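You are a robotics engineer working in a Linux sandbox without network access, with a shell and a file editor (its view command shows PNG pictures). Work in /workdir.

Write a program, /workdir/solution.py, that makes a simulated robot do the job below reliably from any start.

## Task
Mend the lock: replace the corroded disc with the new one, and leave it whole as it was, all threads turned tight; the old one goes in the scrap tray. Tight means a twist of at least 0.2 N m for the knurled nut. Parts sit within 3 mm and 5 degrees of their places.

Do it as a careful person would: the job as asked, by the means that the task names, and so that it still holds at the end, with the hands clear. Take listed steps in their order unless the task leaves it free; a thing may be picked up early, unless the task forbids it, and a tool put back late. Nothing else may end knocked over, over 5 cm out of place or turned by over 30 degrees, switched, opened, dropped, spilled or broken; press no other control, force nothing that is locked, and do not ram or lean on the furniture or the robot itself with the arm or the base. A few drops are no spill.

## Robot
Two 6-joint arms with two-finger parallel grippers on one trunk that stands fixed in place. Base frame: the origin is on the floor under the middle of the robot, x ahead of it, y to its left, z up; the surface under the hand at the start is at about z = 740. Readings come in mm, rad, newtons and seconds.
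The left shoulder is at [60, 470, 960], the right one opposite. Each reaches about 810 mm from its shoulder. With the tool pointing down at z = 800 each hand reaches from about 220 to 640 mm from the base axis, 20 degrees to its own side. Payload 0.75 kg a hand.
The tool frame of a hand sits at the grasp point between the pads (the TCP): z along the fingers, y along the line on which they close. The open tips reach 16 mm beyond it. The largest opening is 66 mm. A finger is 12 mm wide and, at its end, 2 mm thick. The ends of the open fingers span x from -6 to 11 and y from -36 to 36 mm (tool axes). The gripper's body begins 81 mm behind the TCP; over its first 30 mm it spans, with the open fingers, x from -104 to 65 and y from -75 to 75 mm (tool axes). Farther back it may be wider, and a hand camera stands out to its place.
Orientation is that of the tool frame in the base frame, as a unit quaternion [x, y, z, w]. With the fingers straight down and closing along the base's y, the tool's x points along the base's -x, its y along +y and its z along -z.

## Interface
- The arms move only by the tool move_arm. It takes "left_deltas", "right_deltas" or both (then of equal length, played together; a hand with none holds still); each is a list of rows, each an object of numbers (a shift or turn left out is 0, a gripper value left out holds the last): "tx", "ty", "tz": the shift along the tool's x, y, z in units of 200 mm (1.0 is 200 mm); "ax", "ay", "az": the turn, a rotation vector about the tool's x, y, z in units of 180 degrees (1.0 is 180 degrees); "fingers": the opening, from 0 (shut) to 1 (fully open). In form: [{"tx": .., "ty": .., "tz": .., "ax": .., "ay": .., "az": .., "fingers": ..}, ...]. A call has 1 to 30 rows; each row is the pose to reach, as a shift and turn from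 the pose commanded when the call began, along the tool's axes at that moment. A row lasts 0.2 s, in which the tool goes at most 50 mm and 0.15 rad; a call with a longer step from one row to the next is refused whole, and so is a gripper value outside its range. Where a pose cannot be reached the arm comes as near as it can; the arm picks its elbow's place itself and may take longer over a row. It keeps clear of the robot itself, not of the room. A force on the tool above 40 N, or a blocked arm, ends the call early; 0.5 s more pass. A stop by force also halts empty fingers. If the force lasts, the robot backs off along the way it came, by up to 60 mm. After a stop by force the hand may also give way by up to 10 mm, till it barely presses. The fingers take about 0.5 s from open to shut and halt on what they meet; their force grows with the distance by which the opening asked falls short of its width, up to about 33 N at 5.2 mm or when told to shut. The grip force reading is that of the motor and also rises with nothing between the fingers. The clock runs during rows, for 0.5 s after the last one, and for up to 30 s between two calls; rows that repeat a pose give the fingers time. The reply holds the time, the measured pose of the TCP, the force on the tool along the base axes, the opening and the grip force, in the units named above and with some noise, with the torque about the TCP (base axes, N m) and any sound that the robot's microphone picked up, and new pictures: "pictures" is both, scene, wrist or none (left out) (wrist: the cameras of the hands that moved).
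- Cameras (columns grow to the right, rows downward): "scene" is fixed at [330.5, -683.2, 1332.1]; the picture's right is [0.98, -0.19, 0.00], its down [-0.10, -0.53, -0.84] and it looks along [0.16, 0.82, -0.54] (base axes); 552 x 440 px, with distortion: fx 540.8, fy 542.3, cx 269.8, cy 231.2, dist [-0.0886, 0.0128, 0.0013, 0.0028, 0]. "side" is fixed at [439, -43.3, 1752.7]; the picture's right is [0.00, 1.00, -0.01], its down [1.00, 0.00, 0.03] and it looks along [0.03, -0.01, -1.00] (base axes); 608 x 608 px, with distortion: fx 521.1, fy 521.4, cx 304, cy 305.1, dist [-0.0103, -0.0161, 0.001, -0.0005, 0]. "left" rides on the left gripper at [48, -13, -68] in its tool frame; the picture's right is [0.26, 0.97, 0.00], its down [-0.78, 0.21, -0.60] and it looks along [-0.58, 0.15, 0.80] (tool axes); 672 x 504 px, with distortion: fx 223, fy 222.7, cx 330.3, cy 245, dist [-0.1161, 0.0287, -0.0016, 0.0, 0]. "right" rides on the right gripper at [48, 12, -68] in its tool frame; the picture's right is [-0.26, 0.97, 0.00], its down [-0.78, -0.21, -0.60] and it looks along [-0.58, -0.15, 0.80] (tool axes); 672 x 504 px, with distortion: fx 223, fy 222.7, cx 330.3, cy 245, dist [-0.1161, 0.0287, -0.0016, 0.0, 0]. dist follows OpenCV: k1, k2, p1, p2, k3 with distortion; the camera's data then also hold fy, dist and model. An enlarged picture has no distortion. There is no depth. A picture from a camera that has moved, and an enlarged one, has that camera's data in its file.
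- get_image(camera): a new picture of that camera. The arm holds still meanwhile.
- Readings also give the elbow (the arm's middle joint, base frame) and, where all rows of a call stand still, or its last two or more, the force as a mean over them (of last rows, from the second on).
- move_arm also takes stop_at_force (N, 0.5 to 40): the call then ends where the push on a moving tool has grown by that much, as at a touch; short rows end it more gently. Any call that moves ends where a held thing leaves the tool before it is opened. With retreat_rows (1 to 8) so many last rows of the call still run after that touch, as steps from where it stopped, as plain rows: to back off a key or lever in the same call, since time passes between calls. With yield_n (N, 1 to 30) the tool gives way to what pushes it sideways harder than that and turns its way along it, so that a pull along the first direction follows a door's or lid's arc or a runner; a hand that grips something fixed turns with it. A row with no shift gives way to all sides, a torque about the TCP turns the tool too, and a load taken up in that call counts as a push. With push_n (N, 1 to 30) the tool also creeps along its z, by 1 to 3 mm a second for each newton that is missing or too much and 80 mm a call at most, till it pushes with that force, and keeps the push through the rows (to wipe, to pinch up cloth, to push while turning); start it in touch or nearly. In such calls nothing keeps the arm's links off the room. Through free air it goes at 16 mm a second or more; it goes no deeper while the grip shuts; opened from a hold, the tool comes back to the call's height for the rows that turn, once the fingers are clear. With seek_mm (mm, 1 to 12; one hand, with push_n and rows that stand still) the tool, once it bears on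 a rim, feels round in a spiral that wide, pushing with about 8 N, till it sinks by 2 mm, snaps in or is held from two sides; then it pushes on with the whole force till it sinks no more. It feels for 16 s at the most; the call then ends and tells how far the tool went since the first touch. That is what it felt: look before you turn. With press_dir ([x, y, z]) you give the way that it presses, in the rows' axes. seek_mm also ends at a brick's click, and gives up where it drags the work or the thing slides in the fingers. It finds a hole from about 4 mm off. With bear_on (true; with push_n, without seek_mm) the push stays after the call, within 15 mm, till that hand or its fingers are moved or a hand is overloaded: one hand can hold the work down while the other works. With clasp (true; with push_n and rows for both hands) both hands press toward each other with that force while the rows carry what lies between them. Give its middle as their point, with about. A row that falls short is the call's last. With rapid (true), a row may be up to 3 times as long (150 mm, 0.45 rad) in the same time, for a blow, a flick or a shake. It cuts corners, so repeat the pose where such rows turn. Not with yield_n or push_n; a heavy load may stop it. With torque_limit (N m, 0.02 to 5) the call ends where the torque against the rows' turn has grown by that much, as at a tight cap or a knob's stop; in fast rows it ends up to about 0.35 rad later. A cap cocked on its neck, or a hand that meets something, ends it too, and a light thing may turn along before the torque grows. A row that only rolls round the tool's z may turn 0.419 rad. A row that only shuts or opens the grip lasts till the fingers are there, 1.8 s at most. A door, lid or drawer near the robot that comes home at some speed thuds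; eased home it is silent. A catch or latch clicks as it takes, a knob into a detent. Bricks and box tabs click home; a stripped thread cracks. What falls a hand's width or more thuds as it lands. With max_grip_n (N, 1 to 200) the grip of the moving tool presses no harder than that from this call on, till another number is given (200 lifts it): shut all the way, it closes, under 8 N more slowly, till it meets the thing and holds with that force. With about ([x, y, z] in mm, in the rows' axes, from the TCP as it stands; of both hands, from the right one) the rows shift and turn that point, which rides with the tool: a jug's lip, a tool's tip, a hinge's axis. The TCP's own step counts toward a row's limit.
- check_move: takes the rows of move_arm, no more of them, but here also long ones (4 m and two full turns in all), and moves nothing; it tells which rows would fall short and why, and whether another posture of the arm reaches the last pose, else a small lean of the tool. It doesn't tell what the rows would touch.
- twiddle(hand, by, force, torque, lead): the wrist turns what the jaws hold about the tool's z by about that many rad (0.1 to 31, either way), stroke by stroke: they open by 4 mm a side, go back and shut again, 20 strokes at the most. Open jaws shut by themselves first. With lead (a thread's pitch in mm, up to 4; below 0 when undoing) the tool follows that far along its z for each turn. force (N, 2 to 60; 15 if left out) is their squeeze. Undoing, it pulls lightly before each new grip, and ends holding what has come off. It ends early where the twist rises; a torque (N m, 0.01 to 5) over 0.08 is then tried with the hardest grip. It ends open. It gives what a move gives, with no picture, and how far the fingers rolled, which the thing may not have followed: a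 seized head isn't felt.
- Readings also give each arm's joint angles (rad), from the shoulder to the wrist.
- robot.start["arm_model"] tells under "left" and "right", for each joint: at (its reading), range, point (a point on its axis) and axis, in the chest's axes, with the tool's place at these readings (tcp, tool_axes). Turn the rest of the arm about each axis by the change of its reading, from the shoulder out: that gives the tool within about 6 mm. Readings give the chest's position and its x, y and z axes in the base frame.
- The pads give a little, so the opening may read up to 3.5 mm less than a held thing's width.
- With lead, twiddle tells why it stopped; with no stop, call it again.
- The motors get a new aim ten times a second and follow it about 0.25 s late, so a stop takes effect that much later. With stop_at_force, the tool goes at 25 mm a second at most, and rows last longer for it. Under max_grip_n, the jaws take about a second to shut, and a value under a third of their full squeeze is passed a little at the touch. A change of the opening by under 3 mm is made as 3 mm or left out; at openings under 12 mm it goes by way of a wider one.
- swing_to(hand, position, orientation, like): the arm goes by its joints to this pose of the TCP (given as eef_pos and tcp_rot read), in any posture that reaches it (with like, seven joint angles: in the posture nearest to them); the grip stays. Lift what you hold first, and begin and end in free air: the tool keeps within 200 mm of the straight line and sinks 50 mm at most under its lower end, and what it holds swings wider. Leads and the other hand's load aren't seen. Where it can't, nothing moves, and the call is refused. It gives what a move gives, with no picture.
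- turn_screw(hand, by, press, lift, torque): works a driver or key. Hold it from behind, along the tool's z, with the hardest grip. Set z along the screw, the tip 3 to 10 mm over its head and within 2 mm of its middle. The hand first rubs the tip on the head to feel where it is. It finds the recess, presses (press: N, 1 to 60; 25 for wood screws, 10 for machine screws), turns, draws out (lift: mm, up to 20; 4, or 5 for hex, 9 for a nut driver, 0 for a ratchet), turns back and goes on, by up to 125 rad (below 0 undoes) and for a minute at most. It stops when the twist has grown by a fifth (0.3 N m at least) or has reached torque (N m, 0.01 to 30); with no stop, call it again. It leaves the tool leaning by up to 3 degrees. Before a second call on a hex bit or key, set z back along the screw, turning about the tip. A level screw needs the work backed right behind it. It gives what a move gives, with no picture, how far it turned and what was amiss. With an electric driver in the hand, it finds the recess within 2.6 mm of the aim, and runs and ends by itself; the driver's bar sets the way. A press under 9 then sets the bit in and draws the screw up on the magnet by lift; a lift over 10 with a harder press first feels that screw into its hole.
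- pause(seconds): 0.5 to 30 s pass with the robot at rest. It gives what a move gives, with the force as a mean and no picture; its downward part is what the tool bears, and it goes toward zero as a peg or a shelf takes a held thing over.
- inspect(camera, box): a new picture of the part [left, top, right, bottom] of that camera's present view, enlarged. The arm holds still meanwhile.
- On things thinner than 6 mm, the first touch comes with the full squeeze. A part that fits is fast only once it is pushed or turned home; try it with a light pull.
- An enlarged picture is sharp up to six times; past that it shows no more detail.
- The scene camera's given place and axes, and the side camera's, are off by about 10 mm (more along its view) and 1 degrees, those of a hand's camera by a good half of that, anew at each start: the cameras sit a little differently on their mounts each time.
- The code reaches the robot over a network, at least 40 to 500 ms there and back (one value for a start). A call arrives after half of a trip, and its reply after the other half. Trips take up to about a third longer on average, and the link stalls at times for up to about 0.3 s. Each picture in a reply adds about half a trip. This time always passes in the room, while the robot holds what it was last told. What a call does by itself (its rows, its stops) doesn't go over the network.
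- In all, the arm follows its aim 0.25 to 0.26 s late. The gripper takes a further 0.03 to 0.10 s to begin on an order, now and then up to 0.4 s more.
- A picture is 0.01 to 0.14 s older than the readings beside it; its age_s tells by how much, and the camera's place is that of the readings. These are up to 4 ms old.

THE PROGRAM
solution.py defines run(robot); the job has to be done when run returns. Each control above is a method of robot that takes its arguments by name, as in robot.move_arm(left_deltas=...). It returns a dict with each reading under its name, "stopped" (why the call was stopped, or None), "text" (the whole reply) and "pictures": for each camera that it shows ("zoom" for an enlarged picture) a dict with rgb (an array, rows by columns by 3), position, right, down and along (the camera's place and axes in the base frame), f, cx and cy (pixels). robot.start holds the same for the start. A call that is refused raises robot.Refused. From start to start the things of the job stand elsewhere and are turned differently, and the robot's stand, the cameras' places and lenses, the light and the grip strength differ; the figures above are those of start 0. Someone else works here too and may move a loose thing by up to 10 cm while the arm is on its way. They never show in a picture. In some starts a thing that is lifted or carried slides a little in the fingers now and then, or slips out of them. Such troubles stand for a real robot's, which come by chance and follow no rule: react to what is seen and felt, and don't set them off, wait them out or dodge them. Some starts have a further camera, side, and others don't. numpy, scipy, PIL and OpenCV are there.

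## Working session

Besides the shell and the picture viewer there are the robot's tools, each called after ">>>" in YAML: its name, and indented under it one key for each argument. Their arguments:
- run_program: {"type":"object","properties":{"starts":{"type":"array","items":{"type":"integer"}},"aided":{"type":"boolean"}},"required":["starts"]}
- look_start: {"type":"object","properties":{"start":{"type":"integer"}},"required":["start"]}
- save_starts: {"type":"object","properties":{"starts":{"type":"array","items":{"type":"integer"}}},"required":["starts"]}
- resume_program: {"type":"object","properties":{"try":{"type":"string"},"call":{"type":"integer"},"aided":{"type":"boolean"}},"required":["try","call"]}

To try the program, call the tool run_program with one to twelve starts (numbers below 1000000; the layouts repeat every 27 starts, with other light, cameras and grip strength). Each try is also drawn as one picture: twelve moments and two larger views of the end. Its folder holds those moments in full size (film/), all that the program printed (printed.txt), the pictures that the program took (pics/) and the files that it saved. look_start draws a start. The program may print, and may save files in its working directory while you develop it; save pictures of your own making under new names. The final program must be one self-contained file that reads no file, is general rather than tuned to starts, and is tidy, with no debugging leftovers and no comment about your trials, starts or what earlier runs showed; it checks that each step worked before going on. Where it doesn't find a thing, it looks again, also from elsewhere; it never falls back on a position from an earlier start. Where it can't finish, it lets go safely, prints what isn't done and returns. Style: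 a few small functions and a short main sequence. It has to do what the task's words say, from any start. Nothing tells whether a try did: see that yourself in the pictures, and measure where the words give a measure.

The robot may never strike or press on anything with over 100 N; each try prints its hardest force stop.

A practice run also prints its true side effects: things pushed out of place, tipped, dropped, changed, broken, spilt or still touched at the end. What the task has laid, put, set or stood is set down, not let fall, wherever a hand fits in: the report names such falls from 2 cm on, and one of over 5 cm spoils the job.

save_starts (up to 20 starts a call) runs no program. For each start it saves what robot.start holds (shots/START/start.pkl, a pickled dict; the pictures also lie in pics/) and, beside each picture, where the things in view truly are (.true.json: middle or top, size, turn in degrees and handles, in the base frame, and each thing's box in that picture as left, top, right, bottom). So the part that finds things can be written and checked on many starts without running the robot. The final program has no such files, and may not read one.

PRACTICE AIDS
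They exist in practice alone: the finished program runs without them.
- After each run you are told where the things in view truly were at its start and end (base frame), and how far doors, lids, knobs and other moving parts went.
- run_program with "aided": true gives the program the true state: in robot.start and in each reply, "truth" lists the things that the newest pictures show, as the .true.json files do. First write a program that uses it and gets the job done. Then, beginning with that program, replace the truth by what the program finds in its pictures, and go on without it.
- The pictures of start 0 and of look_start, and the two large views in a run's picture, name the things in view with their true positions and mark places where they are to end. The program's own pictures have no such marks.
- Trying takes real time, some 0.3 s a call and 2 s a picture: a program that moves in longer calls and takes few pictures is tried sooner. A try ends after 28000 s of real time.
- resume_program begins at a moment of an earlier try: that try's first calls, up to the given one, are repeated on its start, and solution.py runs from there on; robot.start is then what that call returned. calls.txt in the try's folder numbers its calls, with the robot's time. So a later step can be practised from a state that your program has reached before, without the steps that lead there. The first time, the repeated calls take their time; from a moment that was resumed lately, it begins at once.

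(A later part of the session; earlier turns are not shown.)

View /workdir/v/a.png

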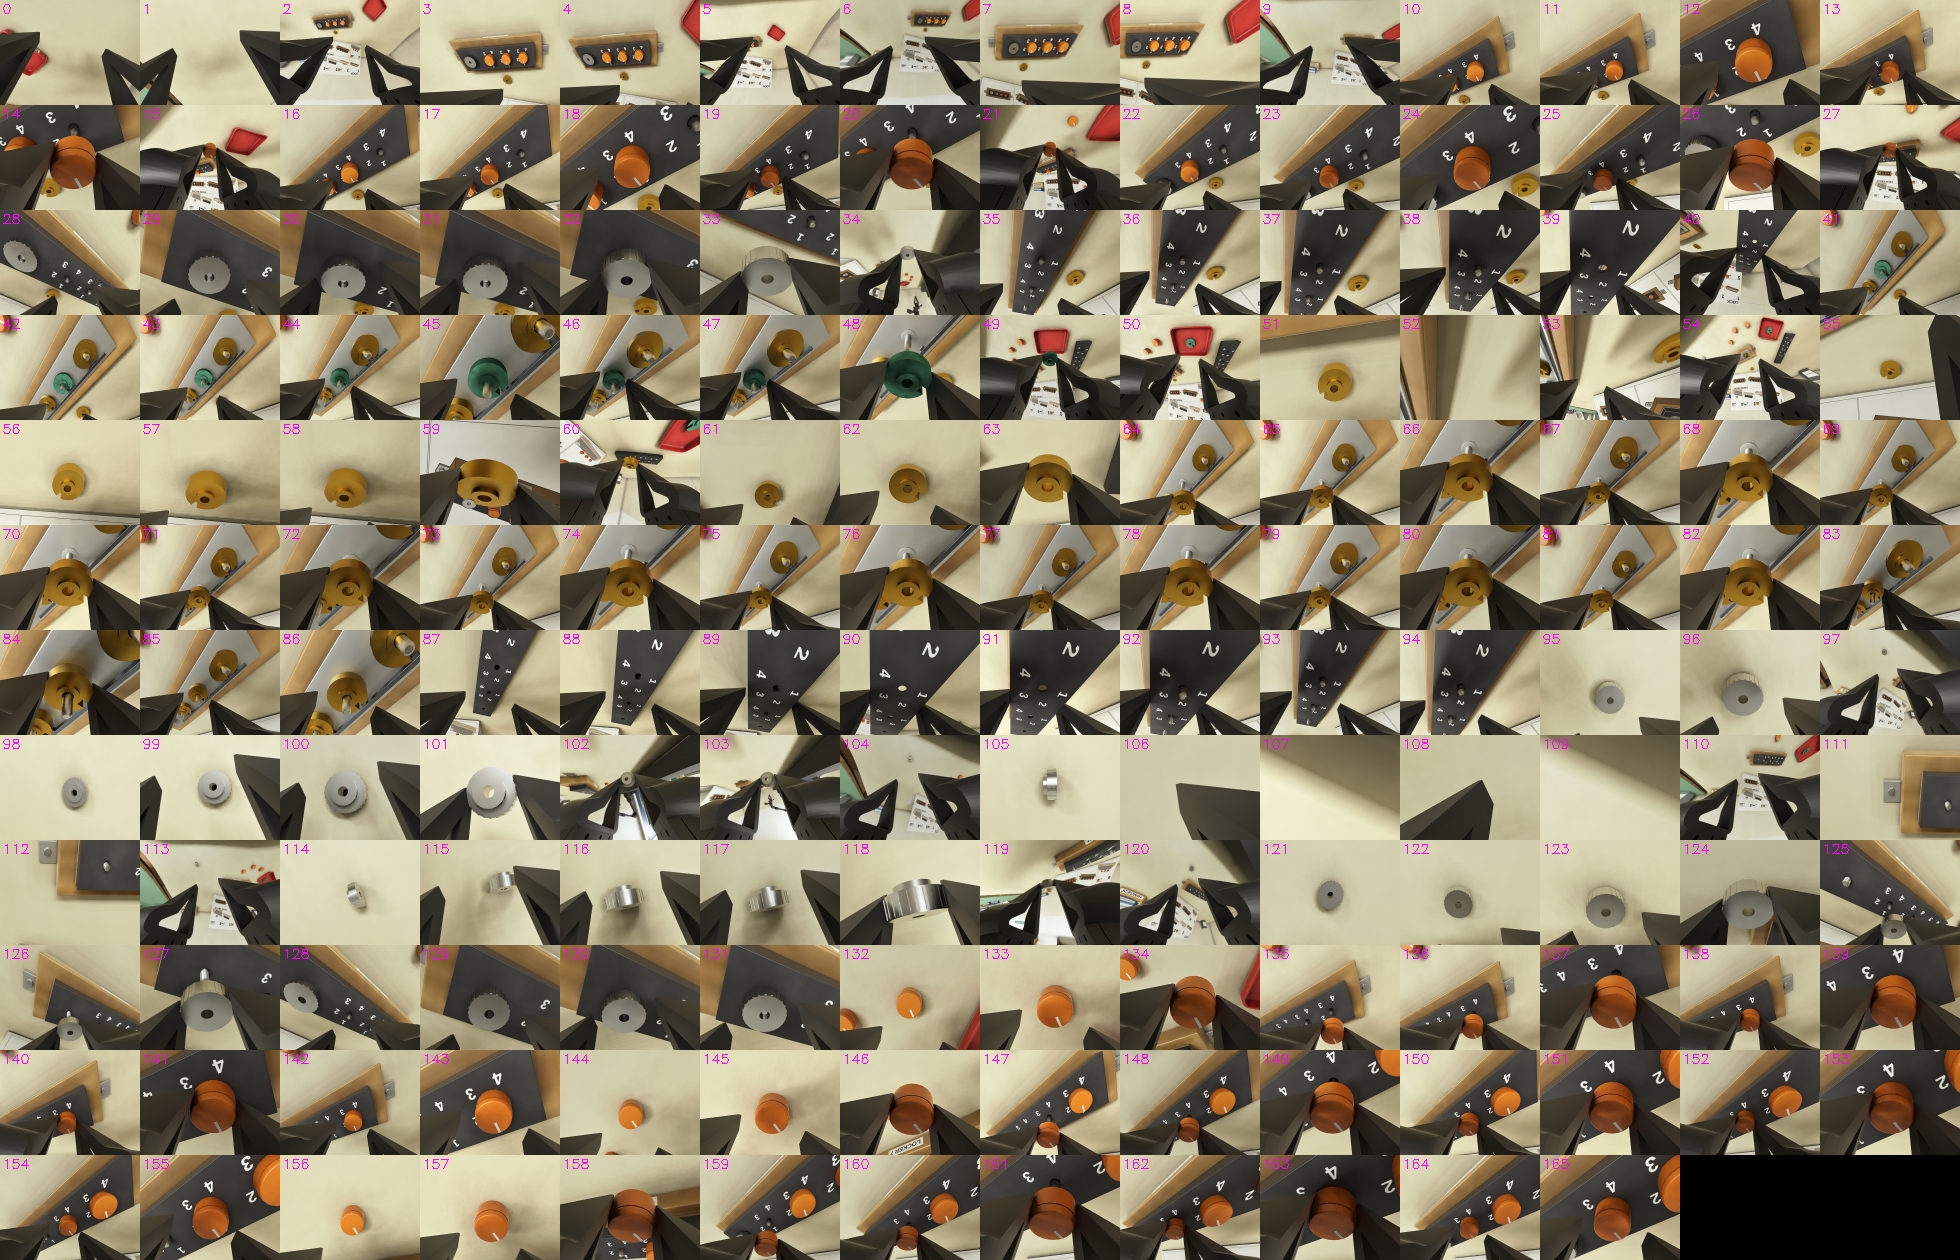

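View /workdir/v/b.png

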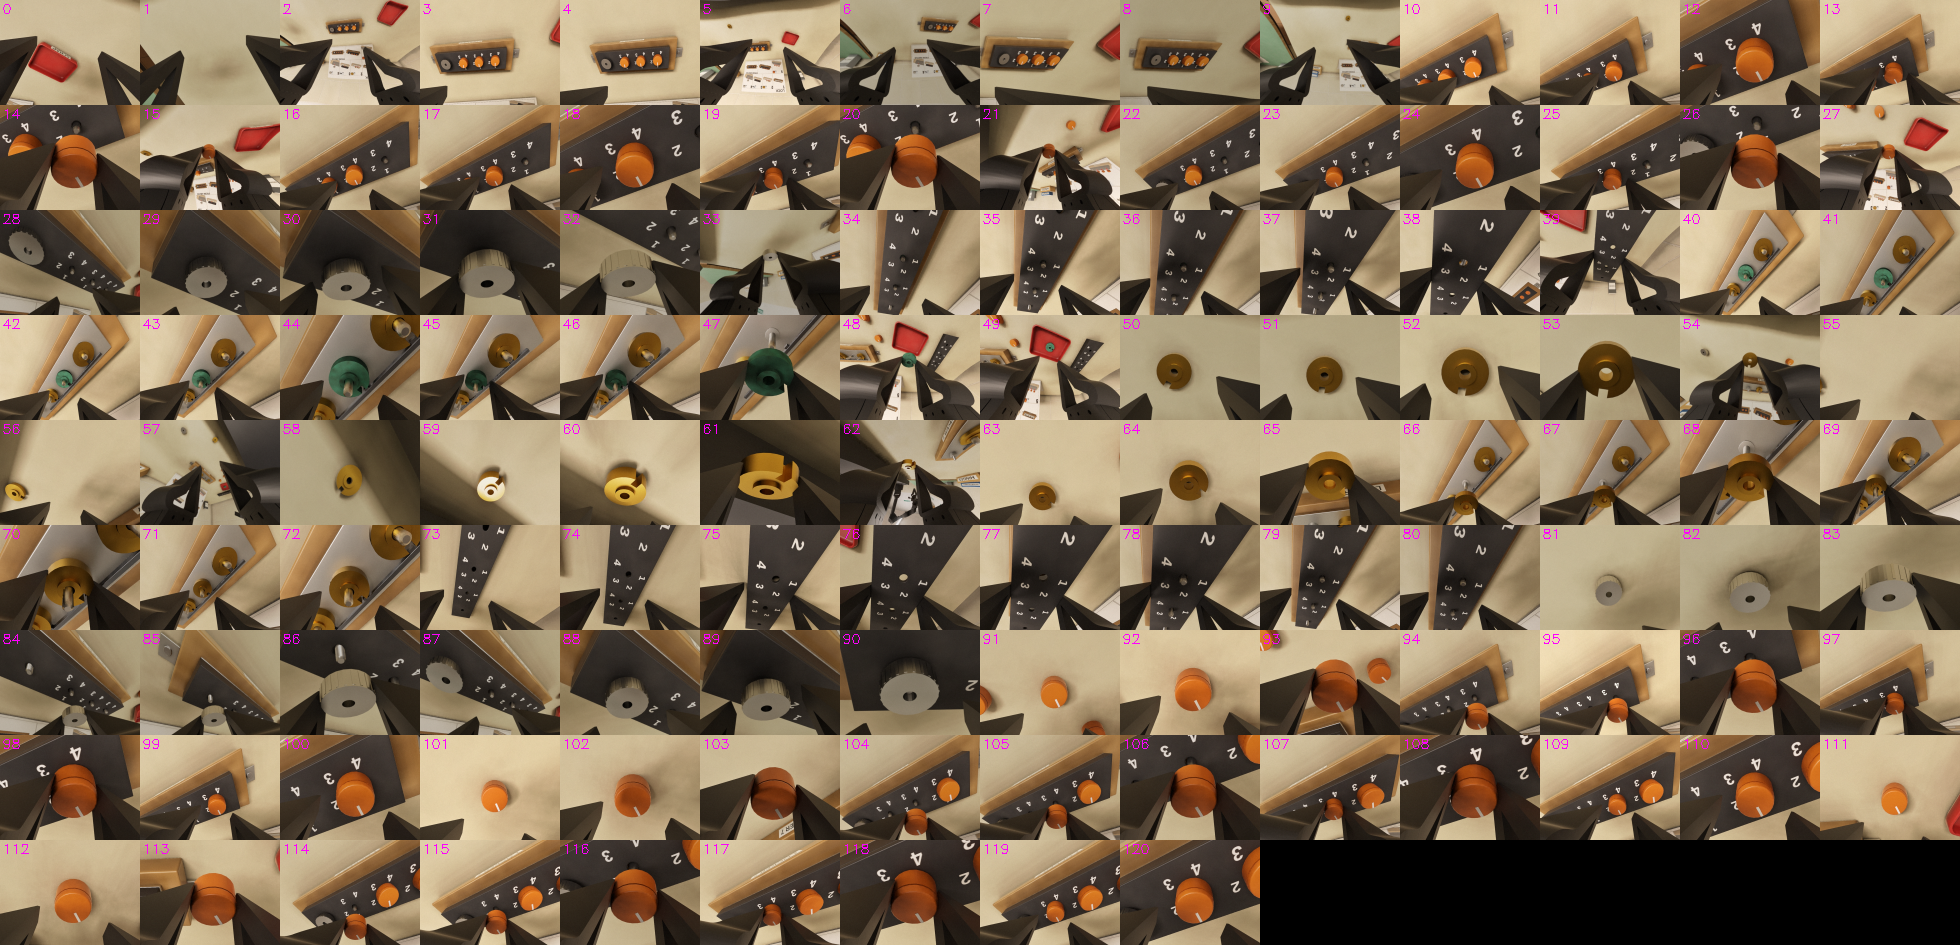

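View /workdir/v/c.png

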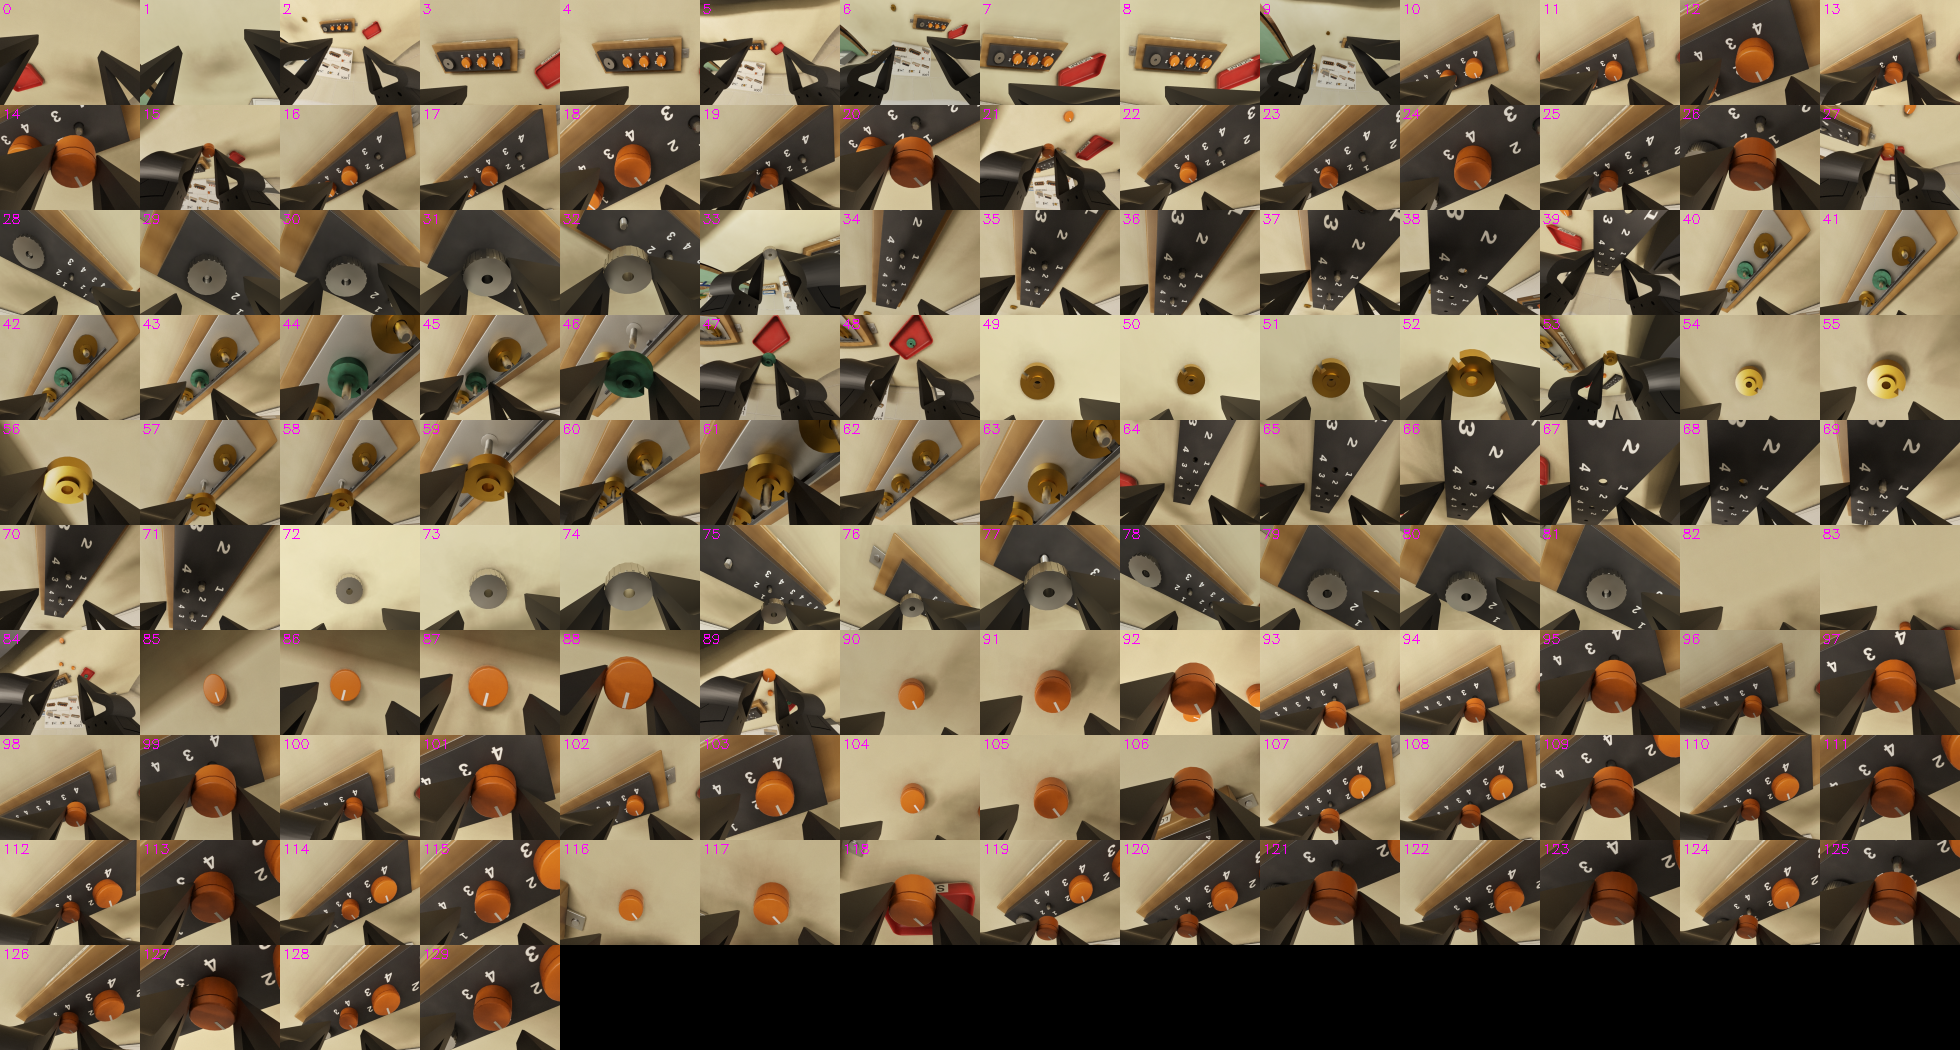

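View /workdir/v/d.png

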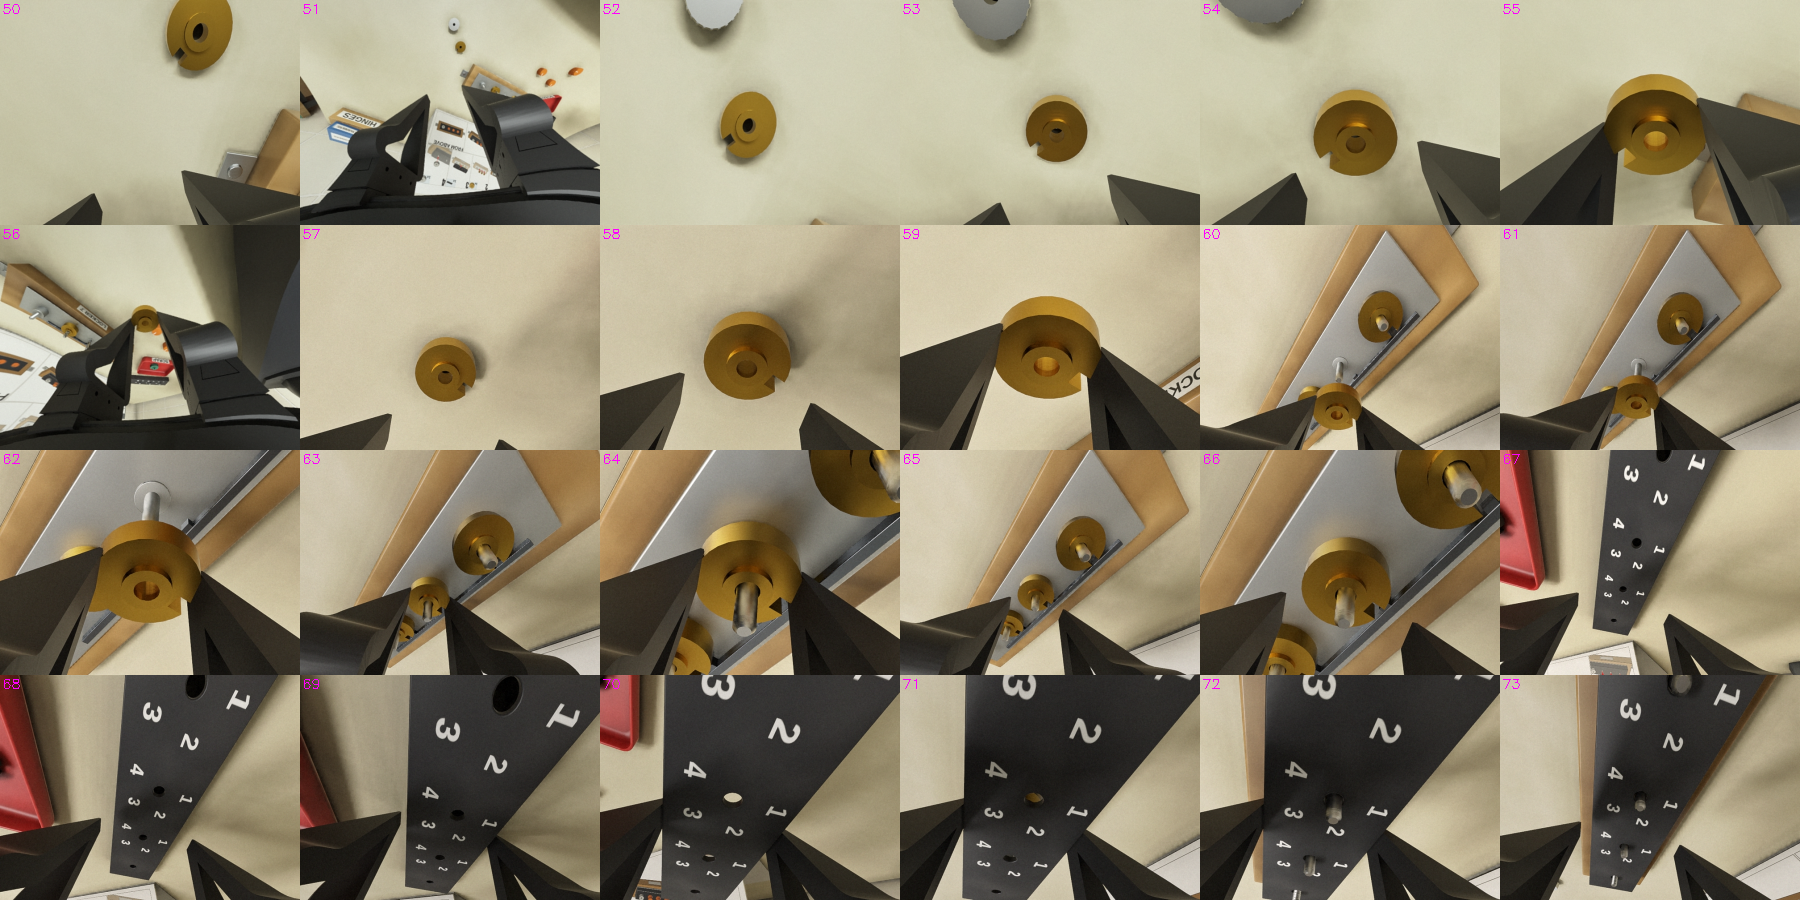

